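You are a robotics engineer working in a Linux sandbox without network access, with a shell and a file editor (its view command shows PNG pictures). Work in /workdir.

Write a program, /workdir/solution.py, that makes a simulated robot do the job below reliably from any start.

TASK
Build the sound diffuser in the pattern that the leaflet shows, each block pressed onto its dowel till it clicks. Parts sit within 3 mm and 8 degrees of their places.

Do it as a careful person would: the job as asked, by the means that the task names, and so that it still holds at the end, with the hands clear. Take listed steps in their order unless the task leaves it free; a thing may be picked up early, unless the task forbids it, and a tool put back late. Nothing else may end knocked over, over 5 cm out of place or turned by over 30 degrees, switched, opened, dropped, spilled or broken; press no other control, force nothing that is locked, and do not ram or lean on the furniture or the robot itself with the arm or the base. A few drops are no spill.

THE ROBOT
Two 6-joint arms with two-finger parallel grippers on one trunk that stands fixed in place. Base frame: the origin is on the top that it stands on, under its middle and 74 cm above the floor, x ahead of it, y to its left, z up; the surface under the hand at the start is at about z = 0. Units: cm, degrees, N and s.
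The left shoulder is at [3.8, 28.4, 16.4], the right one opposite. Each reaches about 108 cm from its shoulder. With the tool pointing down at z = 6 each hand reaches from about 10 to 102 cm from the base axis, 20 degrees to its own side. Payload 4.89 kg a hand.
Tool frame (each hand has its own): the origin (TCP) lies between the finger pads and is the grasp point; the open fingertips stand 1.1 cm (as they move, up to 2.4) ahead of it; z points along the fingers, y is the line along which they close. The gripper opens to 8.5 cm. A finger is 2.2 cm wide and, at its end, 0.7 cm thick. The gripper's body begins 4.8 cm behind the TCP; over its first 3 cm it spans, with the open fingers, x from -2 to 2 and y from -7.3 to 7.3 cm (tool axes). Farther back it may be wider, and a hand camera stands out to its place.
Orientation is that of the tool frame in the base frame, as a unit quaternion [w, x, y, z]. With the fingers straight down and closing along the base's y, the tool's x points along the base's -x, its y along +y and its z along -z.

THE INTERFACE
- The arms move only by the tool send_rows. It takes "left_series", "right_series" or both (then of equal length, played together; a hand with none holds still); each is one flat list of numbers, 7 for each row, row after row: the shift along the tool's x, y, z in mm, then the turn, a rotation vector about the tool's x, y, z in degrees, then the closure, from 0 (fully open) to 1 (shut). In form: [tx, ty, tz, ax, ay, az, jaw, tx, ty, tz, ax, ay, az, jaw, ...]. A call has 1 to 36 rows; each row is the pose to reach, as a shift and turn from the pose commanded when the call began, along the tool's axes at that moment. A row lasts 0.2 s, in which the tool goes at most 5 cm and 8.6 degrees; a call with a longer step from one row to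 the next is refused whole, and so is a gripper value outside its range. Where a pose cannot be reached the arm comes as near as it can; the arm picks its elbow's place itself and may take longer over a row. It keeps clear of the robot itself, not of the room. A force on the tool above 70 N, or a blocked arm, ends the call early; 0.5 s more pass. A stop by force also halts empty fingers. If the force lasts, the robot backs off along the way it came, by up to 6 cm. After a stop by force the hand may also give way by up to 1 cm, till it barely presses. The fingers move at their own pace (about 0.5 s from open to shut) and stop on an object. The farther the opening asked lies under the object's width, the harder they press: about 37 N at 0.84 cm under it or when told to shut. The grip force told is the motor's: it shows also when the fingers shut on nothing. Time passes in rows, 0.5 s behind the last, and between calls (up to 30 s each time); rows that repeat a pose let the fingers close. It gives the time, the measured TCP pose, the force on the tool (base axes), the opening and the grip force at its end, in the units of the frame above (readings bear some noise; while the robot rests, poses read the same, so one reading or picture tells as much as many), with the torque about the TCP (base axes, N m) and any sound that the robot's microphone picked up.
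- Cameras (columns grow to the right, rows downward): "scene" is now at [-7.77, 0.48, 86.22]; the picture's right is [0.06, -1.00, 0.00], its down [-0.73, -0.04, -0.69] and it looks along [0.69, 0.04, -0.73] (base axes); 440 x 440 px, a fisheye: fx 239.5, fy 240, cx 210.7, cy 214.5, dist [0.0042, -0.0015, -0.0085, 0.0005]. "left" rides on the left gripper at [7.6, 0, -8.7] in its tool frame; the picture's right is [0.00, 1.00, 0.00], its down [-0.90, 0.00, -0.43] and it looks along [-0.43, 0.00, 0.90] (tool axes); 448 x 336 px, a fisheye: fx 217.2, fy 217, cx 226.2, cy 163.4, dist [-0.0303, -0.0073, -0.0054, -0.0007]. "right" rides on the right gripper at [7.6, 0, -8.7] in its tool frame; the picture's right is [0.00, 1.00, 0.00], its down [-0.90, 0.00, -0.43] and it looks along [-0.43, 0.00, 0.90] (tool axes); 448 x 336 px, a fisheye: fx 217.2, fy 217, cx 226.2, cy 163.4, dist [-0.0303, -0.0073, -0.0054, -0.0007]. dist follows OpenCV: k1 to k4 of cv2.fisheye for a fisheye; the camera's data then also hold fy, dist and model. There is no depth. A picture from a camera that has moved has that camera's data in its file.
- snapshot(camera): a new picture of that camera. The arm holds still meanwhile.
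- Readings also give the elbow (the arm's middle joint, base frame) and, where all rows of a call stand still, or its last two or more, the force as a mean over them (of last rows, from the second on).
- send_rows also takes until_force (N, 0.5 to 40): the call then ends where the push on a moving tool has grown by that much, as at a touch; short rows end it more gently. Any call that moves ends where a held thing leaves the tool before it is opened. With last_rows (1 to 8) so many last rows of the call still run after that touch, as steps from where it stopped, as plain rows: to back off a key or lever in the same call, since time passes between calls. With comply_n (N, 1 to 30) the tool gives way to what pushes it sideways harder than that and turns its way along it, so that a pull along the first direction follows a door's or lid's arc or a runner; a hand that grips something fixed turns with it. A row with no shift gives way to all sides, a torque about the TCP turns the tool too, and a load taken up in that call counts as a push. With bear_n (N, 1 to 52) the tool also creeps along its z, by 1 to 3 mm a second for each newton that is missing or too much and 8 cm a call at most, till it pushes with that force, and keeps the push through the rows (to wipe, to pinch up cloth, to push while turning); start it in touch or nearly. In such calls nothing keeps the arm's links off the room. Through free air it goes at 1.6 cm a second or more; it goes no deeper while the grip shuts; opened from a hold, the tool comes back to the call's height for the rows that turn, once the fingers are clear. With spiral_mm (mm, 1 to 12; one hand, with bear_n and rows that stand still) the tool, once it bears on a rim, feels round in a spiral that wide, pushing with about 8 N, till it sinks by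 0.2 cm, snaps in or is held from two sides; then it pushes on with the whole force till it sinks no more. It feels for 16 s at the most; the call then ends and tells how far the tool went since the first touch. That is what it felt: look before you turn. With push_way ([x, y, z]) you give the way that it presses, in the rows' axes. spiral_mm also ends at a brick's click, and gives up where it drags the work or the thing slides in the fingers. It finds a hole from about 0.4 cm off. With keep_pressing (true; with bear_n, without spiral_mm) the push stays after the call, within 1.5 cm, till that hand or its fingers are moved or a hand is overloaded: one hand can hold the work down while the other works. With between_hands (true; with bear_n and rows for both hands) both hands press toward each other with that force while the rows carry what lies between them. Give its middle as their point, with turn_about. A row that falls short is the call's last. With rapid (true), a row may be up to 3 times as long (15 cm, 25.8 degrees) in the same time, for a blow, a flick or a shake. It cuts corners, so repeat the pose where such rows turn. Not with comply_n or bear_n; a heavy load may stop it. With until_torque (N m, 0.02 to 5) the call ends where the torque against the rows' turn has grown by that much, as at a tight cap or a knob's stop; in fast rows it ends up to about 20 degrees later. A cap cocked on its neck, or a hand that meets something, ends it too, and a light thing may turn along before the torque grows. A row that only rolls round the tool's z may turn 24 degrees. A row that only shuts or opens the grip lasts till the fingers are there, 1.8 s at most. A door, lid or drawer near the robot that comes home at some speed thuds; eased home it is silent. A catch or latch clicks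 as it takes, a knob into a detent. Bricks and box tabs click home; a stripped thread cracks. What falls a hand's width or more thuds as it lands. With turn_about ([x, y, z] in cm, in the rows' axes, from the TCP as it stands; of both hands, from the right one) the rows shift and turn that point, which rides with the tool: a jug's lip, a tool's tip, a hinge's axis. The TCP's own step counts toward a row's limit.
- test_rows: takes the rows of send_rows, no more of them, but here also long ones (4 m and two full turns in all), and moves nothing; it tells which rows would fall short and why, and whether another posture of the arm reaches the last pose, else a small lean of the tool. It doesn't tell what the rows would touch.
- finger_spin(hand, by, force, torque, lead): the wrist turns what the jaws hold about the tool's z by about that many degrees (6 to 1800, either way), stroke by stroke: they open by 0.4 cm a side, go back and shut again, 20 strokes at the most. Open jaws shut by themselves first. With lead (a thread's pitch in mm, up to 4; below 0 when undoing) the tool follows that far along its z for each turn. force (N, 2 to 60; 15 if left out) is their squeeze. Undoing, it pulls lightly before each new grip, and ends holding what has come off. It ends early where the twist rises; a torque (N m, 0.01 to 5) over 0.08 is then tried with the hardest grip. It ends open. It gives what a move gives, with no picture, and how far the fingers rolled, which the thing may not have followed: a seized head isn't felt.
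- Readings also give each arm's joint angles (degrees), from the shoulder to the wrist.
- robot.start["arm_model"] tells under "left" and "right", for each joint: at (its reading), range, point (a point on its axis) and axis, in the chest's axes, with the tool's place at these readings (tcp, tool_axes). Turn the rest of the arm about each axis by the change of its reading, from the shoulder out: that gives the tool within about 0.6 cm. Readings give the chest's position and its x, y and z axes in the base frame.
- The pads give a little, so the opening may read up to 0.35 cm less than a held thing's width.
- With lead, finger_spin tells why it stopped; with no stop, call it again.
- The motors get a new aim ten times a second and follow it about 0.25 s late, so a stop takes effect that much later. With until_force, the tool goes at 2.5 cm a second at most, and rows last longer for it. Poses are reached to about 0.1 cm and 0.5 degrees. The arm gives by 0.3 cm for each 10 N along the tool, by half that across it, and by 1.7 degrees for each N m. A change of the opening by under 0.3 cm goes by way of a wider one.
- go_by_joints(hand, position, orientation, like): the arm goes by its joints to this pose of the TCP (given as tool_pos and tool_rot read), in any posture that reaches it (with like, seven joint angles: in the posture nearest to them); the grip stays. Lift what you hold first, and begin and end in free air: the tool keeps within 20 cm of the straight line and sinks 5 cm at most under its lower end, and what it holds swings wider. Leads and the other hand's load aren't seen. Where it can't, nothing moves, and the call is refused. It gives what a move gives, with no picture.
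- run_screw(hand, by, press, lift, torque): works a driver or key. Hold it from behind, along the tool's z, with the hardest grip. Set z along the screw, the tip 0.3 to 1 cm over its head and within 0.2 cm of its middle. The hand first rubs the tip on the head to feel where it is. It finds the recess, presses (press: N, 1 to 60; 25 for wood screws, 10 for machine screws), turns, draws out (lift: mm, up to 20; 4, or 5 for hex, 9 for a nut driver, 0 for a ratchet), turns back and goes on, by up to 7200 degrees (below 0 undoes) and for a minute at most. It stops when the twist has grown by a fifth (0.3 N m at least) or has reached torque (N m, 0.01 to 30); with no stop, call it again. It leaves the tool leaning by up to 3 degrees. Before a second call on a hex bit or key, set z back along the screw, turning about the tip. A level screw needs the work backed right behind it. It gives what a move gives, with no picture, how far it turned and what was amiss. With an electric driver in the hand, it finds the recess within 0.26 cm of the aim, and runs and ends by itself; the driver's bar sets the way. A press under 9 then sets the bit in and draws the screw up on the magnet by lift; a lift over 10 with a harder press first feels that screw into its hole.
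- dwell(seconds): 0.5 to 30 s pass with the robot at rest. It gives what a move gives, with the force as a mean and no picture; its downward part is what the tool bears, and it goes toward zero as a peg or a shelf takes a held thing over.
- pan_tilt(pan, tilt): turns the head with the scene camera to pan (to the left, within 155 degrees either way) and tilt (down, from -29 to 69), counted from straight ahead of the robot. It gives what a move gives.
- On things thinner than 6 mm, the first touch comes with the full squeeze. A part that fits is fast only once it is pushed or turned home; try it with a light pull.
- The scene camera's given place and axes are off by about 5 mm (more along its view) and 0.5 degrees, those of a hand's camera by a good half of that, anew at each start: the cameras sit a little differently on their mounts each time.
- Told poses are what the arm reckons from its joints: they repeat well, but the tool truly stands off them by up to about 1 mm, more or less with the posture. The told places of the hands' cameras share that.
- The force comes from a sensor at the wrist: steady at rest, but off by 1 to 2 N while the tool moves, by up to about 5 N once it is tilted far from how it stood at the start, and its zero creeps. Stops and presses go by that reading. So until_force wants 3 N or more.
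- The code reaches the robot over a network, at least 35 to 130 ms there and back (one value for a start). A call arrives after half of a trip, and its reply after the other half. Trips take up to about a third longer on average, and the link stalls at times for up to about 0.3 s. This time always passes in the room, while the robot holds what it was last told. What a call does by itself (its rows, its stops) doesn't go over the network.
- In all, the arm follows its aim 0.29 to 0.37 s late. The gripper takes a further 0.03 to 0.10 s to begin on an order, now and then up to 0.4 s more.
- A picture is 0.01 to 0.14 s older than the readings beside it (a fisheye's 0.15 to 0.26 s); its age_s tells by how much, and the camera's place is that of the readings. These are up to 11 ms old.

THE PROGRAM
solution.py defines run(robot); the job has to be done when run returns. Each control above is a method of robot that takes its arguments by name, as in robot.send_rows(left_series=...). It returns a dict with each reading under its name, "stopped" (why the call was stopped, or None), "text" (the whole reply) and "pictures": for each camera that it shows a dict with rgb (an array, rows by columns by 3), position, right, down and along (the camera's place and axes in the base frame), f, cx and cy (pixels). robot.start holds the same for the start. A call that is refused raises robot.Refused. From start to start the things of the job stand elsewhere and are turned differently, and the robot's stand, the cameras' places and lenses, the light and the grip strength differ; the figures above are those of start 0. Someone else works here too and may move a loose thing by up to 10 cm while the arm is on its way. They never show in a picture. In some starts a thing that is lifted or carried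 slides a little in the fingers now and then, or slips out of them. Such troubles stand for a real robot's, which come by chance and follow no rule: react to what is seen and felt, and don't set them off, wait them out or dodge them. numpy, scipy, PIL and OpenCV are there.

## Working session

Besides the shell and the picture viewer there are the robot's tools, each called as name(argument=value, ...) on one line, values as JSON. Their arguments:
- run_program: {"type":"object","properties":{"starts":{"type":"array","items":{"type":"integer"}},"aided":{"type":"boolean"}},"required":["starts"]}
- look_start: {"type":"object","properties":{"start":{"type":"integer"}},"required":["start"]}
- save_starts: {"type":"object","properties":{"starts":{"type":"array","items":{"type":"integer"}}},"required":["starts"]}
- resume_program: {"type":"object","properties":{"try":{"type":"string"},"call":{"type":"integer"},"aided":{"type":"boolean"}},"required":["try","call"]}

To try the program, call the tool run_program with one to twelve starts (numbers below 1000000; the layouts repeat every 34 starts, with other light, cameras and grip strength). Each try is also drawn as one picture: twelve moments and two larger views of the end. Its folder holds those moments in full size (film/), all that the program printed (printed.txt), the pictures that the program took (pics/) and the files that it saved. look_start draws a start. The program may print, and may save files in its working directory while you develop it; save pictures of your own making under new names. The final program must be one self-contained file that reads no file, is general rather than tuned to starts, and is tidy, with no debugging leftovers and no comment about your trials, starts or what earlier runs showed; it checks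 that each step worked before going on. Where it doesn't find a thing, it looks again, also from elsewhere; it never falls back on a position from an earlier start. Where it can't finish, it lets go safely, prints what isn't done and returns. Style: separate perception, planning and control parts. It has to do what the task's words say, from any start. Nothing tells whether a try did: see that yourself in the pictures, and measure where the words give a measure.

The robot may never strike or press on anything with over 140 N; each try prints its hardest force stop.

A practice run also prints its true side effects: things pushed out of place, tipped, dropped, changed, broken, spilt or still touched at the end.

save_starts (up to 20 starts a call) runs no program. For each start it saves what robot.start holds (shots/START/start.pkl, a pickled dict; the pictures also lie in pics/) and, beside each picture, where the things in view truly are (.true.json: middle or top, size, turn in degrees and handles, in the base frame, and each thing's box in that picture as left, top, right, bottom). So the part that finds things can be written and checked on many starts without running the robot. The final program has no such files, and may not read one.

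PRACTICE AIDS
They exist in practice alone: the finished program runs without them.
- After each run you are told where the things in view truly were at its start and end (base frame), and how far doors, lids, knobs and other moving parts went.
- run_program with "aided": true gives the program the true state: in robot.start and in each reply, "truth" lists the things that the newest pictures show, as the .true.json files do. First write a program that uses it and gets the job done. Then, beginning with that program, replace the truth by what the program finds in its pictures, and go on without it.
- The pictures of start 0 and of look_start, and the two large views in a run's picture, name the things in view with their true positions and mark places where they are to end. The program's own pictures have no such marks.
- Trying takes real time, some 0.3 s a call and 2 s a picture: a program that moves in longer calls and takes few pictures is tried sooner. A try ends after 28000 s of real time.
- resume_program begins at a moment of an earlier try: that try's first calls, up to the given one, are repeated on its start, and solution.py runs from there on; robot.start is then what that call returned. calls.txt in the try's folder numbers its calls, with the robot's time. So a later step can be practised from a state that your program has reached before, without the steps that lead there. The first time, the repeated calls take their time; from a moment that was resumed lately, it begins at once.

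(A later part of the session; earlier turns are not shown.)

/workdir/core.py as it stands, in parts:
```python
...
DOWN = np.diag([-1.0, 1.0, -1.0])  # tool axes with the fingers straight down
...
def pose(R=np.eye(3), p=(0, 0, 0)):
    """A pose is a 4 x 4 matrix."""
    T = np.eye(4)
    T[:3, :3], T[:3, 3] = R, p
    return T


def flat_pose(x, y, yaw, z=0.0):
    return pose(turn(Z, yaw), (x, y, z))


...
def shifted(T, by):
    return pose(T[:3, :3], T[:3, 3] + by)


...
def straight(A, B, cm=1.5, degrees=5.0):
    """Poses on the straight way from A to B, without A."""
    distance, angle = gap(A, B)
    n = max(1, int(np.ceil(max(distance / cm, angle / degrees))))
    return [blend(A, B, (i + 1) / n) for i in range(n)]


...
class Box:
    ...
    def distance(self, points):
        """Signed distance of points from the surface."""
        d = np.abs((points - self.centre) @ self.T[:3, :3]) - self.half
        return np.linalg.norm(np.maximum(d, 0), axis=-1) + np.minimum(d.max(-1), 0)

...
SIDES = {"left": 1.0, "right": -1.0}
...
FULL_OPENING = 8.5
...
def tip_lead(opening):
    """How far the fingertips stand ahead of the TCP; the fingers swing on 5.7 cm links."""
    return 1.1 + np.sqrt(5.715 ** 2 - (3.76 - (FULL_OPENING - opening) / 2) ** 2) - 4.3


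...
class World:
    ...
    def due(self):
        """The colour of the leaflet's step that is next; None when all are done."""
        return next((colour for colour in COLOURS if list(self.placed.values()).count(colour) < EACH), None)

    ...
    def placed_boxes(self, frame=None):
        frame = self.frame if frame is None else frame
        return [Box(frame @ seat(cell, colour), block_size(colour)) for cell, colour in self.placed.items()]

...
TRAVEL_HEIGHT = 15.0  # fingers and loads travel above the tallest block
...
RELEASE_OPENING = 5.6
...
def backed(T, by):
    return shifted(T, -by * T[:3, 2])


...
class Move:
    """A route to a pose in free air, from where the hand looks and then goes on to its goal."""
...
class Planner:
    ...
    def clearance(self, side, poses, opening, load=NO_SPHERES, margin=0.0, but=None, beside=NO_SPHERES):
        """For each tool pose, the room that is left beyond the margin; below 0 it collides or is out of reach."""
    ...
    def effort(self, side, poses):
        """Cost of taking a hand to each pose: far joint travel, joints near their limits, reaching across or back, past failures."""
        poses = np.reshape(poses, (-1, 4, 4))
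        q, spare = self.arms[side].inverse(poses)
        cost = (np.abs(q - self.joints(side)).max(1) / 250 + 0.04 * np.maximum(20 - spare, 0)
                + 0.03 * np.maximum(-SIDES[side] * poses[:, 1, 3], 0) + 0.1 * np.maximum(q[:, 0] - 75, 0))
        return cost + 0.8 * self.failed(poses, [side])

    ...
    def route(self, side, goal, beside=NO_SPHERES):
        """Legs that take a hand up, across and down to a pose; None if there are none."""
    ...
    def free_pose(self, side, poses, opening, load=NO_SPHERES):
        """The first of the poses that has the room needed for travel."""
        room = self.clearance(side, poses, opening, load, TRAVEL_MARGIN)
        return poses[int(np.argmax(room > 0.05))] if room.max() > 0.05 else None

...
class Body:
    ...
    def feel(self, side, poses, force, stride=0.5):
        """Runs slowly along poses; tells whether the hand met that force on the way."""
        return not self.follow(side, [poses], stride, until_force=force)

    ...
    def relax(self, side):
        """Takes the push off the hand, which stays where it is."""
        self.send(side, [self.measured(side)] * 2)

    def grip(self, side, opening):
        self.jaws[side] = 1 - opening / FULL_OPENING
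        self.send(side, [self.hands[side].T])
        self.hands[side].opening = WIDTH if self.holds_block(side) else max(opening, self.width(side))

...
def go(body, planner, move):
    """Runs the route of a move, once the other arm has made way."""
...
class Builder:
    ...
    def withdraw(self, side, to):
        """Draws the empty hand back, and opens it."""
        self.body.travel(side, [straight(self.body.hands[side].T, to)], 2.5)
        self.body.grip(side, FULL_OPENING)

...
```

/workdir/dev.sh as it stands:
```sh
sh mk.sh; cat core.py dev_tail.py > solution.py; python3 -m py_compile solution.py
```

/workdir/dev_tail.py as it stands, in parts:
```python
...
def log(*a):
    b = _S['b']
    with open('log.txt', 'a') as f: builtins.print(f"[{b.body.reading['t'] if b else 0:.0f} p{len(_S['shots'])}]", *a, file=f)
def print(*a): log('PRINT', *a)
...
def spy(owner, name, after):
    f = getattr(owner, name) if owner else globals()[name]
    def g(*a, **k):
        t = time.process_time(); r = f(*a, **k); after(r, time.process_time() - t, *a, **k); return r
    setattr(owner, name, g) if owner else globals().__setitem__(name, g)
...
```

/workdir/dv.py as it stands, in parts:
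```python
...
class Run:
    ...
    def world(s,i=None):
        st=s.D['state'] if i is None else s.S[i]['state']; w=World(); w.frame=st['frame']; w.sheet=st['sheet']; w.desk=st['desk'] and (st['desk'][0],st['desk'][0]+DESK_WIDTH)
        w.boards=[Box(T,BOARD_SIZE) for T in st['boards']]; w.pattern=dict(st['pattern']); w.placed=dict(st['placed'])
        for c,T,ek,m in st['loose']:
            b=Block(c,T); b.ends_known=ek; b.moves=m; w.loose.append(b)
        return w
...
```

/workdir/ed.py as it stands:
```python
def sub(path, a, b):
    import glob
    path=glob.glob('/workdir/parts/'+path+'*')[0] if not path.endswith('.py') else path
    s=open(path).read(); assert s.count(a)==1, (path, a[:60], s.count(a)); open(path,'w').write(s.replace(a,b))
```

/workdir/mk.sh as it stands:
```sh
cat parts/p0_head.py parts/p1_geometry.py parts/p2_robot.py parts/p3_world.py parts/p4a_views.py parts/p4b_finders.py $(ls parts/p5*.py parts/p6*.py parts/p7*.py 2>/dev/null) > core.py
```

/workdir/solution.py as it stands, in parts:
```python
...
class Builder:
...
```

```bash
cd /workdir; python3 - <<'E'
from ed import sub
sub('p6','''        self.clicked = False

    def measured''','''        self.clicked = False  # whether the last that was heard of a catch is that it took
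        self.pops = []  # where the hand was when a catch was heard to let go

    def measured''')
sub('p6','''        self.clicked |= "snap" in str(self.reading.get("heard"))
        stopped = self.reading["stopped"]
        hand.T = self.measured(side) if stopped or "bear_n" in options else poses[-1]
        return not stopped
''','''        self.listen(side)
        stopped = self.reading["stopped"]
        hand.T = self.measured(side) if stopped or "bear_n" in options else poses[-1]
        return not stopped

    def listen(self, side):
        for sound in re.findall("snap|pop", str(self.reading.get("heard"))):
            self.clicked = sound == "snap"
            if not self.clicked:
                self.pops.append(self.measured(side)[:3, 3])
''')
sub('p0','''import itertools
''','''import itertools
import re
''')
sub('p5','''    def free_spots(self''','''    def pressing(self, box):
        """A move to press with the shut fingertips on a block that sits on its dowel."""
        tools = np.array([box.T @ flat_pose(0, 0, roll, box.half[2] + tip_lead(0) + 0.7) @ pose(DOWN) for roll in range(0, 360, 45)])
        trials = [(cost - room, side, T) for side in SIDES
                  for cost, T, room in zip(self.effort(side, tools), tools, self.clearance(side, tools, 0)) if room > 0]
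        for _, side, T in sorted(trials, key=lambda trial: trial[0]):
            ready = self.free_pose(side, [backed(T, by) for by in (7, 10, 13, 17)], FULL_OPENING)
            legs = ready is not None and self.clearance(side, straight(ready, T), 0).min() > 0 and self.route(side, ready)
            if legs:
                return Move(side, legs, T)
        return None

    def free_spots(self''')
sub('p7','''                elif self.world.due():
''','''                elif self.body.pops:
                    self.press_again()
                elif self.world.due():
''')
sub('p7','''        before = np.inf
        while''','''        before = np.inf if self.misses else 2.5  # one that stands on a neighbour is first looked at again
        while''')
sub('p7','''        body, hand = self.body, self.body.hands[side]
        self.world.placed[cell], hand.block = hand.block.colour, None
        self.fresh_looks = self.planner.drags = 0
        body.relax(side)
        body.grip(side, RELEASE_OPENING)
        self.withdraw(side, shifted(hand.T, max(5, TRAVEL_HEIGHT + 2.5 - hand.T[2, 3]) * Z))
''','''        """Lets go of a block that has clicked home; if it pops off its catch meanwhile, it is pressed on anew."""
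        body, hand = self.body, self.body.hands[side]
        self.world.placed[cell], hand.block = hand.block.colour, None
        self.fresh_looks = self.planner.drags = 0
        for tries_left in (2, 1, 0):
            earlier = len(body.pops)
            body.relax(side)
            body.grip(side, RELEASE_OPENING)
            if len(body.pops) == earlier or not tries_left:
                break
            print(f"The block at {cell} has popped off its catch.")
            body.grip(side, 0)
            body.feel(side, [shifted(hand.T, -0.9 * Z)], 18, 0.15)
            if body.clicked:
                body.pops.pop()
        self.withdraw(side, shifted(hand.T, max(5, TRAVEL_HEIGHT + 2.5 - hand.T[2, 3]) * Z))

    def press_again(self):
        """Presses on the blocks round the place where one popped off its catch, till it clicks again."""
        body, planner = self.body, self.planner
        place, body.clicked = body.pops[0], False
        for box in sorted(self.world.placed_boxes(), key=lambda box: box.distance(place)):
            move = not body.clicked and planner.pressing(box)
            if move:
                go(body, planner, move)
                body.grip(move.side, 0)
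                if not body.feel(move.side, [move.goal], 6):
                    body.feel(move.side, [shifted(move.goal, -1.5 * Z)], 14, 0.15)
                body.relax(move.side)
                self.withdraw(move.side, move.ready)
        del body.pops[0]
        if not body.clicked:
            print("Not done: a block has popped off its catch, and wasn't heard to click home again.")
''')
E
./dev.sh; grep -n "def tip_lead" -A4 parts/p2*; grep -n "def flat_pose" -A3 parts/p1*
```

```text
12:def tip_lead(opening):
13-    """How far the fingertips stand ahead of the TCP; the fingers swing on 5.7 cm links."""
14-    return 1.1 + np.sqrt(5.715 ** 2 - (3.76 - (FULL_OPENING - opening) / 2) ** 2) - 4.3
15-
16-
42:def flat_pose(x, y, yaw, z=0.0):
43-    return pose(turn(Z, yaw), (x, y, z))
44-
45-
```

run_program(starts=[143,157,158,161])

```text
start 143: the program ran to its end; ended at 889 s after 437 calls; force stops 0; side effects: none; picture: runs/036_start143/film.png
truly, at the start (base frame, cm): diffuser frame middle [39.2, -3.8, 1.6], turned -89.0 degrees; diffuser block middle [31.6, 20.4, 2.6], turned -12.0 degrees; diffuser block middle [24.4, -38.6, 2.6], turned -176.0 degrees; diffuser block middle [45.1, 11.3, 2.0], turned -96.0 degrees; diffuser block middle [50.3, -46.7, 3.9], turned 115.0 degrees; diffuser block middle [23.5, 9.7, 2.8], turned 152.0 degrees; diffuser block middle [60.1, -27.4, 2.3], turned -72.0 degrees; diffuser block middle [35.7, 31.4, 5.1], turned 122.0 degrees; diffuser block middle [35.3, -45.2, 3.9], turned 51.0 degrees; diffuser block middle [45.9, 30.7, 3.9], turned 84.0 degrees; diffuser block middle [31.8, -16.2, 4.5], turned -89.0 degrees; diffuser block middle [54.6, 49.7, 2.3], turned -32.0 degrees; diffuser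 block middle [44.3, -27.5, 6.4], turned 157.0 degrees; diffuser leaflet middle [65.7, 2.0, 13.3], turned -92.0 degrees; block board middle [38.3, 27.6, 0.6], turned -91.0 degrees; block board middle [38.5, -33.5, 0.6], turned -90.0 degrees
truly, at the end (base frame, cm): diffuser frame middle [39.0, -4.1, 1.6], turned -89.0 degrees; diffuser block middle [32.6, 2.9, 3.5], turned -89.0 degrees; diffuser block middle [37.4, -1.8, 3.5], turned -90.0 degrees; diffuser block middle [42.2, -6.4, 3.5], turned -90.0 degrees; diffuser block middle [42.0, 3.0, 4.8], turned -179.0 degrees; diffuser block middle [37.5, -6.5, 6.0], turned -179.0 degrees; diffuser block middle [42.2, -11.1, 6.0], turned -89.0 degrees; diffuser block middle [32.7, -1.8, 6.0], turned -179.0 degrees; diffuser block middle [32.8, -6.5, 4.8], turned -179.0 degrees; diffuser block middle [37.5, -11.2, 4.8], turned 1.0 degrees; diffuser block middle [42.1, -1.7, 7.3], turned -89.0 degrees; diffuser block middle [32.8, -11.2, 7.3], turned -179.0 degrees; diffuser block middle [37.3, 2.9, 7.3], turned -179.0 degrees
truly, parts that move: film viewer take-up reel turns from 0 (shut) to 360 (open) degrees: 0 at the start, 0 to 0 on the way, 0 at the end; gear table second top drawer slides from 0 (shut) to 400 (open) mm: 0 at the start, 0 to 0 on the way, 0 at the end

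start 157: the program ran to its end; ended at 786 s after 380 calls; force stops 0; side effects: none; picture: runs/036_start157/film.png
truly, at the start (base frame, cm): diffuser frame middle [35.9, 1.6, 1.6], turned -170.0 degrees; diffuser block middle [30.7, 45.8, 2.6], turned -51.0 degrees; diffuser block middle [28.2, -29.8, 2.6], turned 91.0 degrees; diffuser block middle [19.1, 15.5, 1.5], turned 91.0 degrees; diffuser block middle [38.5, -44.9, 3.4], turned 45.0 degrees; diffuser block middle [45.5, 21.8, 5.1], turned 160.0 degrees; diffuser block middle [41.7, -18.0, 5.1], turned -76.0 degrees; diffuser block middle [20.1, 41.2, 4.0], turned 160.0 degrees; diffuser block middle [56.2, -39.4, 3.4], turned 166.0 degrees; diffuser block middle [30.3, 14.4, 2.3], turned -176.0 degrees; diffuser block middle [46.3, -26.6, 6.4], turned -56.0 degrees; diffuser block middle [48.4, 31.2, 6.4], turned 27.0 degrees; diffuser block middle [15.3, -29.1, 2.3], turned -173.0 degrees; diffuser leaflet middle [65.4, -1.8, 13.3], turned -90.0 degrees; block board middle [38.5, -28.5, 0.6], turned -90.0 degrees; block board middle [38.5, 32.5, 0.6], turned -90.0 degrees
truly, at the end (base frame, cm): diffuser frame middle [35.8, 1.6, 1.6], turned -170.0 degrees; diffuser block middle [37.8, 3.6, 3.5], turned -80.0 degrees; diffuser block middle [41.7, 9.0, 3.5], turned 100.0 degrees; diffuser block middle [34.0, -1.9, 3.5], turned -80.0 degrees; diffuser block middle [28.6, 2.0, 4.8], turned -170.0 degrees; diffuser block middle [29.4, -2.7, 6.0], turned -170.0 degrees; diffuser block middle [37.0, 8.2, 6.0], turned 10.0 degrees; diffuser block middle [33.2, 2.8, 6.0], turned 100.0 degrees; diffuser block middle [32.4, 7.4, 4.8], turned -170.0 degrees; diffuser block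 middle [43.3, -0.3, 4.8], turned -170.0 degrees; diffuser block middle [42.5, 4.4, 7.3], turned -80.0 degrees; diffuser block middle [38.6, -1.1, 7.3], turned 10.0 degrees; diffuser block middle [27.8, 6.6, 7.3], turned 100.0 degrees
truly, parts that move: film viewer take-up reel turns from 0 (shut) to 360 (open) degrees: 0 at the start, 0 to 0 on the way, 0 at the end

start 158: the program ran to its end; ended at 1097 s after 532 calls; force stops 0; side effects: none; picture: runs/036_start158/film.png
truly, at the start (base frame, cm): diffuser frame middle [26.6, -2.5, 1.6], turned -1.0 degrees; diffuser block middle [28.4, 12.9, 2.6], turned 62.0 degrees; diffuser block middle [23.9, -32.3, 2.6], turned -149.0 degrees; diffuser block middle [22.8, 23.5, 2.6], turned -14.0 degrees; diffuser block middle [24.2, -47.9, 3.9], turned 73.0 degrees; diffuser block middle [37.0, 24.4, 5.1], turned 107.0 degrees; diffuser block middle [45.4, -20.9, 4.0], turned -82.0 degrees; diffuser block middle [36.4, 13.7, 5.1], turned 42.0 degrees; diffuser block middle [38.1, -39.9, 3.9], turned 17.0 degrees; diffuser block middle [56.7, 31.6, 2.3], turned 69.0 degrees; diffuser block middle [47.2, -37.7, 6.4], turned 0.0 degrees; diffuser block middle [50.2, -10.9, 5.3], turned -58.0 degrees; diffuser block middle [40.9, -60.4, 2.3], turned 154.0 degrees; diffuser leaflet middle [66.1, -2.4, 13.3], turned -89.0 degrees; block board middle [37.1, -37.2, 0.6], turned -93.0 degrees; block board middle [36.4, 25.6, 0.6], turned -88.0 degrees
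truly, at the end (base frame, cm): diffuser frame middle [26.6, -2.5, 1.6], turned -1.0 degrees; diffuser block middle [19.4, -8.7, 3.5], turned -1.0 degrees; diffuser block middle [24.2, -4.1, 3.5], turned 179.0 degrees; diffuser block middle [29.0, 0.5, 3.5], turned -1.0 degrees; diffuser block middle [33.6, -4.2, 4.8], turned 89.0 degrees; diffuser block middle [28.9, -4.2, 6.0], turned 89.0 degrees; diffuser block middle [33.7, 0.5, 6.0], turned 0.0 degrees; diffuser block middle [24.1, -8.8, 6.0], turned -91.0 degrees; diffuser block middle [19.6, 0.7, 4.8], turned 179.0 degrees; diffuser block middle [28.8, -8.9, 4.8], turned -1.0 degrees; diffuser block middle [33.5, -8.9, 7.3], turned -1.0 degrees; diffuser block middle [24.3, 0.6, 7.3], turned -1.0 degrees; diffuser block middle [19.5, -4.0, 7.3], turned -2.0 degrees
truly, parts that move: film viewer take-up reel turns from 0 (shut) to 360 (open) degrees: 0 at the start, 0 to 0 on the way, 0 at the end

start 161: the program ran to its end; ended at 804 s after 396 calls; force stops 0; side effects: none; picture: runs/036_start161/film.png
truly, at the start (base frame, cm): diffuser frame middle [34.2, 1.6, 1.6], turned 169.0 degrees; diffuser block middle [55.3, 28.4, 2.2], turned -57.0 degrees; diffuser block middle [19.3, -36.0, 1.5], turned 2.0 degrees; diffuser block middle [26.2, 18.3, 2.6], turned 34.0 degrees; diffuser block middle [57.0, -44.2, 3.3], turned -145.0 degrees; diffuser block middle [41.2, 26.7, 5.1], turned -115.0 degrees; diffuser block middle [50.5, -13.1, 2.3], turned -117.0 degrees; diffuser block middle [56.3, 41.1, 4.5], turned 46.0 degrees; diffuser block middle [43.4, -27.6, 3.9], turned -44.0 degrees; diffuser block middle [19.4, 29.5, 3.3], turned -130.0 degrees; diffuser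 block middle [20.1, -17.5, 5.3], turned -139.0 degrees; diffuser block middle [46.2, 52.4, 2.3], turned -25.0 degrees; diffuser block middle [14.1, -26.5, 2.3], turned -33.0 degrees; diffuser leaflet middle [66.5, -12.3, 13.3], turned -87.0 degrees; block board middle [37.7, 30.0, 0.6], turned -89.0 degrees; block board middle [38.5, -33.5, 0.6], turned -90.0 degrees
truly, at the end (base frame, cm): diffuser frame middle [34.1, 1.5, 1.6], turned 169.0 degrees; diffuser block middle [31.2, -1.1, 3.5], turned -101.0 degrees; diffuser block middle [36.7, 2.6, 3.5], turned 79.0 degrees; diffuser block middle [42.3, 6.3, 3.5], turned -11.0 degrees; diffuser block middle [33.0, 8.1, 4.8], turned 169.0 degrees; diffuser block middle [37.6, 7.2, 6.0], turned -101.0 degrees; diffuser block middle [32.1, 3.5, 6.0], turned 169.0 degrees; diffuser block middle [26.6, -0.2, 6.0], turned -101.0 degrees; diffuser block middle [27.5, 4.4, 4.8], turned 79.0 degrees; diffuser block middle [40.4, -2.9, 4.8], turned 79.0 degrees; diffuser block middle [41.3, 1.7, 7.3], turned 79.0 degrees; diffuser block middle [35.8, -2.0, 7.3], turned -102.0 degrees; diffuser block middle [28.4, 9.0, 7.3], turned 168.0 degrees
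truly, parts that move: film viewer take-up reel turns from 0 (shut) to 360 (open) degrees: 0 at the start, 0 to 0 on the way, 0 at the end
```

```bash
cd /workdir; grep -c " pop" runs/036*/log.txt; grep -h -B3 -A6 " pop" runs/036*/log.txt | cut -c1-170; ./sm 036 140 12
```

```text
runs/036_start143/log.txt:0
runs/036_start157/log.txt:0
runs/036_start158/log.txt:0
runs/036_start161/log.txt:0
== 036_start143
[452 p58] LOSE blue[23.55 9.62 2.85] t97 s0.96
[452 p58] the blue block isn't where it was
[889 p98] END placed 12 calls 341 real 801 cpu 38
== 036_start157
[148 p35] FINDFRAME [35.55 3.09] -169.8
[148 p35] the frame wasn't where it had been
[786 p86] END placed 12 calls 296 real 737 cpu 33
== 036_start158
[529 p62] The blue block has slipped out of the left hand.
[753 p88] The black block has slipped out of the right hand.
[1097 p120] END placed 12 calls 414 real 974 cpu 49
== 036_start161
[134 p31] LOSE cream[55.3 28.42 2.26] t16 s0.86
[134 p31] the cream block wasn't grasped
[804 p88] END placed 12 calls 310 real 739 cpu 36
```

```bash
cd /workdir; cat >> dev_tail.py <<'E'
spy(Planner, 'pressing', lambda r, dt, s, box: log('pressing', box.centre, r and r.side, f'{dt:.1f}s'))
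E
./dev.sh; cat >> solution.py <<'E'
_lo2 = Builder.leave_on
def _l2(self, side, cell):
    _lo2(self, side, cell)
    if len(self.world.placed) in (8, 12): log('FAKE POP'); self.body.pops.append(self.body.hands[side].T[:3, 3])
Builder.leave_on = _l2
E
python3 -m py_compile solution.py
```

```text
(no output)
```

run_program(starts=[167,168,169,170])

```text
start 167: the program ran to its end; ended at 914 s after 448 calls; force stops 0; side effects: none; picture: runs/037_start167/film.png
truly, at the start (base frame, cm): diffuser frame middle [39.3, 6.1, 1.6], turned 1.0 degrees; diffuser block middle [21.0, 14.4, 1.5], turned -68.0 degrees; diffuser block middle [32.5, -21.9, 2.6], turned -124.0 degrees; diffuser block middle [55.1, 39.4, 2.3], turned -91.0 degrees; diffuser block middle [36.5, -12.8, 3.9], turned 80.0 degrees; diffuser block middle [50.9, 20.4, 4.0], turned 99.0 degrees; diffuser block middle [20.0, 4.4, 4.0], turned -159.0 degrees; diffuser block middle [41.9, 29.1, 5.1], turned 91.0 degrees; diffuser block middle [57.0, -20.2, 3.2], turned 80.0 degrees; diffuser block middle [35.9, 21.3, 3.4], turned -125.0 degrees; diffuser block middle [37.7, -31.8, 6.4], turned -30.0 degrees; diffuser block middle [34.1, 41.6, 6.4], turned 170.0 degrees; diffuser block middle [27.1, -34.6, 6.4], turned 55.0 degrees; diffuser leaflet middle [66.8, 9.3, 13.3], turned -93.0 degrees; block board middle [38.5, -23.5, 0.6], turned -90.0 degrees; block board middle [38.5, 37.5, 0.6], turned -90.0 degrees
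truly, at the end (base frame, cm): diffuser frame middle [39.0, 6.1, 1.6], turned 1.0 degrees; diffuser block middle [36.7, 4.5, 3.5], turned -89.0 degrees; diffuser block middle [32.0, -0.3, 3.5], turned 1.0 degrees; diffuser block middle [41.3, 9.3, 3.5], turned -90.0 degrees; diffuser block middle [46.1, 4.6, 4.8], turned 1.0 degrees; diffuser block middle [41.4, 4.6, 6.0], turned 91.0 degrees; diffuser block middle [46.0, 9.3, 6.0], turned -89.0 degrees; diffuser block middle [36.7, -0.2, 6.0], turned 91.0 degrees; diffuser block middle [31.9, 9.1, 4.8], turned -179.0 degrees; diffuser block middle [41.4, -0.1, 4.8], turned -179.0 degrees; diffuser block middle [46.1, -0.1, 7.3], turned -89.0 degrees; diffuser block middle [32.0, 4.4, 7.3], turned 1.0 degrees; diffuser block middle [36.6, 9.2, 7.3], turned -89.0 degrees
truly, parts that move: film viewer take-up reel turns from 0 (shut) to 360 (open) degrees: 0 at the start, 0 to 0 on the way, 0 at the end

start 168: the program ran to its end; ended at 843 s after 400 calls; force stops 0; side effects: none; picture: runs/037_start168/film.png
truly, at the start (base frame, cm): diffuser frame middle [22.7, -9.1, 1.6], turned 6.0 degrees; diffuser block middle [56.1, 25.1, 2.1], turned -55.0 degrees; diffuser block middle [33.4, -52.0, 2.6], turned -103.0 degrees; diffuser block middle [33.6, 13.5, 2.6], turned 77.0 degrees; diffuser block middle [39.0, -18.7, 2.8], turned 57.0 degrees; diffuser block middle [41.8, 16.4, 5.1], turned -45.0 degrees; diffuser block middle [45.6, -50.6, 5.1], turned -16.0 degrees; diffuser block middle [47.6, 25.5, 5.1], turned -159.0 degrees; diffuser block middle [52.9, -46.7, 3.9], turned -112.0 degrees; diffuser block middle [21.0, 10.2, 3.4], turned -127.0 degrees; diffuser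 block middle [40.7, -33.6, 6.4], turned 104.0 degrees; diffuser block middle [41.2, -6.7, 5.3], turned -128.0 degrees; diffuser block middle [26.0, -40.8, 6.4], turned -135.0 degrees; film viewer take-up reel middle [31.2, -82.9, 26.0], turned to 0.0 degrees (shut 0.0, open 360.0); diffuser leaflet middle [67.5, -11.4, 13.3], turned -92.0 degrees; film viewer plug middle [19.7, -73.5, 21.5], turned 90.0 degrees
truly, at the end (base frame, cm): diffuser frame middle [22.6, -9.1, 1.6], turned 5.0 degrees; diffuser block middle [20.4, -10.9, 3.5], turned -175.0 degrees; diffuser block middle [24.7, -5.8, 3.5], turned -85.0 degrees; diffuser block middle [16.2, -16.0, 3.5], turned 5.0 degrees; diffuser block middle [15.3, -6.6, 4.8], turned 95.0 degrees; diffuser block middle [29.4, -5.3, 6.0], turned 5.0 degrees; diffuser block middle [25.1, -10.4, 6.0], turned 95.0 degrees; diffuser block middle [20.9, -15.5, 6.0], turned 95.0 degrees; diffuser block middle [25.6, -15.1, 4.8], turned -175.0 degrees; diffuser block middle [29.8, -10.0, 4.8], turned -85.0 degrees; diffuser block middle [30.2, -14.7, 7.3], turned -175.0 degrees; diffuser block middle [15.8, -11.3, 7.3], turned 5.0 degrees; diffuser block middle [20.0, -6.2, 7.3], turned -85.0 degrees
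truly, parts that move: film viewer take-up reel turns from 0 (shut) to 360 (open) degrees: 0 at the start, 0 to 0 on the way, 0 at the end

start 169: the program ran to its end; ended at 1007 s after 482 calls; force stops 0; side effects: none; picture: runs/037_start169/film.png
truly, at the start (base frame, cm): diffuser frame middle [22.1, -4.5, 1.6], turned -105.0 degrees; diffuser block middle [21.7, 30.7, 2.6], turned 30.0 degrees; diffuser block middle [50.4, -35.0, 1.5], turned 86.0 degrees; diffuser block middle [24.1, 42.5, 2.4], turned -43.0 degrees; diffuser block middle [22.5, -34.6, 3.9], turned 1.0 degrees; diffuser block middle [42.2, 6.9, 4.0], turned -65.0 degrees; diffuser block middle [30.4, -53.4, 2.3], turned -29.0 degrees; diffuser block middle [54.5, 26.2, 2.3], turned -36.0 degrees; diffuser block middle [13.3, -28.0, 2.8], turned 128.0 degrees; diffuser block middle [47.8, 37.7, 3.9], turned -138.0 degrees; diffuser block middle [44.6, -14.0, 5.3], turned 6.0 degrees; diffuser block middle [35.9, 19.6, 6.4], turned 113.0 degrees; diffuser block middle [50.8, -43.4, 5.3], turned 105.0 degrees; film viewer take-up reel middle [26.2, -77.9, 26.0], turned to 0.0 degrees (shut 0.0, open 360.0); film viewer plug middle [14.7, -68.5, 21.5], turned 90.0 degrees; diffuser leaflet middle [62.8, -8.6, 13.3], turned -92.0 degrees
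truly, at the end (base frame, cm): diffuser frame middle [21.8, -4.6, 1.6], turned -105.0 degrees; diffuser block middle [24.2, -7.7, 3.5], turned -15.0 degrees; diffuser block middle [20.9, -2.0, 3.5], turned 166.0 degrees; diffuser block middle [17.5, 3.8, 3.5], turned 166.0 degrees; diffuser block middle [18.5, -11.1, 4.8], turned 76.0 degrees; diffuser block middle [16.3, -0.8, 6.0], turned -15.0 degrees; diffuser block middle [19.7, -6.5, 6.0], turned 76.0 degrees; diffuser block middle [23.1, -12.2, 6.0], turned 165.0 degrees; diffuser block middle [15.1, -5.3, 4.8], turned 76.0 degrees; diffuser block middle [26.6, 1.4, 4.8], turned 166.0 degrees; diffuser block middle [25.4, -3.1, 7.3], turned -14.0 degrees; diffuser block middle [22.1, 2.6, 7.3], turned 166.0 degrees; diffuser block middle [14.0, -9.9, 7.3], turned 75.0 degrees
truly, parts that move: film viewer take-up reel turns from 0 (shut) to 360 (open) degrees: 0 at the start, 0 to 0 on the way, 0 at the end; film viewer lamp switch turns from 0 (shut) to 40 (open) degrees: -0 at the start, -0 to -0 on the way, -0 at the end

start 170: the program ran to its end; ended at 997 s after 478 calls; force stops 0; side effects: none; picture: runs/037_start170/film.png
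truly, at the start (base frame, cm): diffuser frame middle [22.1, 1.7, 1.6], turned 27.0 degrees; diffuser block middle [37.5, 46.4, 2.6], turned -179.0 degrees; diffuser block middle [15.8, -17.1, 2.0], turned -178.0 degrees; diffuser block middle [23.8, 31.3, 2.6], turned -21.0 degrees; diffuser block middle [52.0, -34.0, 3.3], turned -149.0 degrees; diffuser block middle [27.6, 42.1, 5.1], turned 37.0 degrees; diffuser block middle [27.8, -34.9, 5.1], turned -77.0 degrees; diffuser block middle [54.6, 33.0, 2.3], turned -35.0 degrees; diffuser block middle [40.5, -42.1, 3.9], turned 12.0 degrees; diffuser block middle [44.9, 13.0, 2.8], turned -154.0 degrees; diffuser block middle [22.5, -16.2, 6.4], turned 105.0 degrees; diffuser block middle [36.3, 29.9, 6.4], turned -14.0 degrees; diffuser block middle [57.0, -25.4, 2.3], turned -85.0 degrees; diffuser leaflet middle [62.4, 4.4, 13.3], turned -87.0 degrees; block board middle [33.5, 32.5, 0.6], turned -90.0 degrees; block board middle [33.5, -28.5, 0.6], turned -90.0 degrees
truly, at the end (base frame, cm): diffuser frame middle [21.8, 1.7, 1.6], turned 26.0 degrees; diffuser block middle [18.2, -7.1, 3.5], turned 26.0 degrees; diffuser block middle [20.4, -0.8, 3.5], turned 26.0 degrees; diffuser block middle [22.6, 5.5, 3.5], turned 26.0 degrees; diffuser block middle [28.9, 3.3, 4.8], turned -154.0 degrees; diffuser block middle [26.8, 7.6, 6.0], turned -64.0 degrees; diffuser block middle [22.5, -5.0, 6.0], turned -64.0 degrees; diffuser block middle [24.6, 1.3, 6.0], turned 116.0 degrees; diffuser block middle [26.7, -3.0, 4.8], turned 26.0 degrees; diffuser block middle [14.1, 1.4, 4.8], turned -154.0 degrees; diffuser block middle [30.9, -0.9, 7.3], turned 116.0 degrees; diffuser block middle [16.2, -2.9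, 7.3], turned -154.0 degrees; diffuser block middle [18.3, 3.4, 7.3], turned 26.0 degrees
truly, parts that move: film viewer take-up reel turns from 0 (shut) to 360 (open) degrees: 0 at the start, 0 to 0 on the way, 0 at the end
```

```bash
cd /workdir; ./dev.sh; grep -H -B2 -A4 " pop$" runs/037*/log.txt | cut -c1-170; for r in 167 170; do sed -n '/FAKE POP/,/Not done/p' runs/037_start$r/log.txt | cut -c1-110 | head -48; done; grep -c "pressing.*None" runs/037*/log.txt
```

```text
[461 p62] FAKE POP
[461 p62] pressing [46.01  9.38  6.  ] left 0.0s
[470 p62]   send l 14 p [46.01, 9.32, 12.38] F [0.4, 0.1, -0.1] w 0.0  11 (left hand): F by as None
[475 p62] pressing [46.1   4.68  4.75] left 0.0s
[485 p62]   send l 14 p [46.06, 4.71, 9.9] F [0.3, 0.1, 0.4] w 0.0  12 (left hand): F by as None
[490 p62] pressing [41.5  -0.11  4.75] left 0.0s
[500 p62]   send l 14 p [41.5, -0.14, 9.88] F [0.2, 0.7, 0.3] w 0.0  11 (left hand): F by as None
[504 p62] pressing [36.8  -0.21  6.  ] left 0.0s
[514 p62]   send l 14 p [36.79, -0.2, 12.38] F [0.3, 0.4, 0.0] w 0.0  11 (left hand): F by as None
[519 p62] pressing [41.31  9.29  3.5 ] left 0.0s
[532 p62]   send l 14 p [41.33, 9.24, 7.4] F [-0.3, 0.2, 0.0] w 0.0  11 (left hand): F by as None
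[536 p62] pressing [36.7   4.49  3.5 ] left 0.0s
[549 p62]   send l 14 p [36.63, 4.52, 7.39] F [0.5, 0.6, 0.1] w 0.0  11 (left hand): F by as None
[553 p62] pressing [31.91  9.1   4.75] left 0.0s
[564 p62]   send l 14 p [31.97, 9.09, 9.9] F [0.5, 0.6, 0.3] w 0.0  11 (left hand): F by as None
[568 p62] pressing [32.1 -0.3  3.5] right 0.0s
[586 p62]   send r 14 p [32.16, -0.23, 7.41] F [0.5, -0.6, 1.4] w 0.0  12 (right hand): F by a None
[590 p62] PRINT Not done: a block has popped off its catch, and wasn't heard to click home again.
[785 p78] FAKE POP
[785 p78] pressing [36.74  9.11  7.25] left 0.0s
[802 p78]   send l 14 p [36.76, 8.96, 14.9] F [-0.5, 0.4, 0.7] w 0.0  12 (left hand): F by as None
[806 p78] pressing [32.11  4.34  7.25] left 0.0s
[816 p78]   send l 14 p [32.1, 4.31, 14.89] F [-0.6, 0.3, 0.3] w 0.0  11 (left hand): F by as None
[821 p78] pressing [41.51  4.48  6.  ] left 0.0s
[831 p78]   send l 14 p [41.57, 4.49, 12.38] F [-0.4, 0.9, -0.1] w 0.0  12 (left hand): F by as None
[836 p78] pressing [32.04  9.04  4.75] None 0.0s
[836 p78] pressing [36.88 -0.29  6.  ] left 0.0s
[846 p78]   send l 14 p [36.9, -0.28, 12.39] F [-0.3, 0.1, 0.7] w 0.0  12 (left hand): F by as None
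[850 p78] pressing [46.14  9.26  6.  ] left 0.0s
[860 p78]   send l 14 p [46.14, 9.23, 12.37] F [0.6, 0.5, 0.6] w 0.0  12 (left hand): F by as None
[865 p78] pressing [46.28 -0.14  7.25] left 0.0s
[875 p78]   send l 14 p [46.33, -0.21, 14.89] F [0.3, 1.0, -0.5] w 0.0  12 (left hand): F by as None
[880 p78] pressing [41.58 -0.22  4.75] left 0.0s
[890 p78]   send l 14 p [41.6, -0.23, 9.9] F [-0.2, 1.3, 0.3] w 0.0  12 (left hand): F by as None
[894 p78] pressing [46.21  4.56  4.75] left 0.0s
[906 p78]   send l 14 p [46.23, 4.54, 9.89] F [0.4, 1.0, 0.6] w 0.0  11 (left hand): F by as None
[910 p78] pressing [36.81  4.41  3.5 ] None 0.0s
[910 p78] pressing [41.44  9.18  3.5 ] None 0.0s
[910 p78] pressing [32.19 -0.36  3.5 ] None 0.0s
[910 p78] PRINT Not done: a block has popped off its catch, and wasn't heard to click home again.
[437 p54] FAKE POP
[437 p54] pressing [26.75  7.5   6.  ] left 0.0s
[448 p54]   send l 14 p [26.69, 7.46, 12.42] F [0.2, -0.1, 0.4] w 0.0  11 (left hand): F by as None
[452 p54] pressing [28.8   3.28  4.75] left 0.0s
[462 p54]   send l 14 p [28.82, 3.31, 9.96] F [-0.8, -0.3, 0.4] w 0.0  11 (left hand): F by as None
[467 p54] pressing [26.63 -3.    4.75] left 0.0s
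[477 p54]   send l 14 p [26.7, -3.07, 9.93] F [-0.3, -0.3, 0.9] w 0.0  11 (left hand): F by as None
[482 p54] pressing [22.4  -5.05  6.  ] left 0.0s
[492 p54]   send l 14 p [22.36, -5.06, 12.41] F [-0.6, -0.5, 0.9] w 0.0  11 (left hand): F by as None
[497 p54] pressing [22.52  5.45  3.5 ] left 0.0s
[509 p54]   send l 14 p [22.51, 5.48, 7.41] F [-0.9, -0.4, 0.6] w 0.0  11 (left hand): F by as None
[513 p54] pressing [20.35 -0.83  3.5 ] right 0.0s
[532 p54]   send r 14 p [20.46, -0.83, 7.4] F [-0.9, -0.8, 0.3] w 0.0  11 (right hand): F by a None
[536 p54] pressing [14.07  1.35  4.75] right 0.0s
[547 p54]   send r 14 p [14.03, 1.35, 9.9] F [0.0, -0.4, 0.8] w 0.0  11 (right hand): F by a None
[552 p54] pressing [18.17 -7.11  3.5 ] right 0.0s
[564 p54]   send r 14 p [18.17, -7.1, 7.39] F [-0.7, -0.8, -0.2] w 0.0  11 (right hand): F by a None
[568 p54] PRINT Not done: a block has popped off its catch, and wasn't heard to click home again.
[862 p80] FAKE POP
[862 p80] pressing [18.33  3.36  7.25] right 0.0s
[872 p80]   send r 14 p [18.39, 3.36, 14.87] F [-1.2, -0.8, 1.0] w 0.0  11 (right hand): F by a None
[876 p80] pressing [16.16 -2.93  7.25] right 0.0s
[886 p80]   send r 14 p [16.13, -2.88, 14.91] F [-0.8, -0.7, 0.4] w 0.0  11 (right hand): F by a None
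[891 p80] pressing [24.61  1.19  6.  ] right 0.0s
[901 p80]   send r 14 p [24.63, 1.14, 12.39] F [-1.0, -1.0, 0.2] w 0.0  12 (right hand): F by a None
[906 p80] pressing [14.1   1.3   4.75] None 0.0s
[906 p80] pressing [26.78  7.48  6.  ] left 0.0s
[923 p80]   send l 14 p [26.8, 7.37, 12.43] F [-0.3, -0.3, 0.6] w 0.0  12 (left hand): F by as None
[928 p80] pressing [22.45 -5.09  6.  ] left 0.0s
[938 p80]   send l 14 p [22.47, -5.09, 12.42] F [-0.3, -0.7, 0.8] w 0.0  11 (left hand): F by as None
[943 p80] pressing [30.9  -0.97  7.25] left 0.0s
[953 p80]   send l 14 p [30.89, -0.99, 14.92] F [0.3, -0.1, 0.2] w 0.0  12 (left hand): F by as None
[958 p80] pressing [28.84  3.25  4.75] left 0.0s
[967 p80]   send l 14 p [28.92, 3.25, 9.92] F [-0.3, -0.5, 1.6] w 0.0  11 (left hand): F by as None
[972 p80] pressing [26.67 -3.03  4.75] right 0.0s
[988 p80]   send r 14 p [26.72, -2.99, 9.9] F [-0.4, -0.8, 0.6] w 0.0  11 (right hand): F by a None
[993 p80] pressing [22.55  5.42  3.5 ] None 0.0s
[993 p80] pressing [20.39 -0.87  3.5 ] None 0.0s
[993 p80] pressing [18.22 -7.15  3.5 ] None 0.0s
[993 p80] PRINT Not done: a block has popped off its catch, and wasn't heard to click home again.
runs/037_start167/log.txt:4
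runs/037_start168/log.txt:4
runs/037_start169/log.txt:4
runs/037_start170/log.txt:4
```

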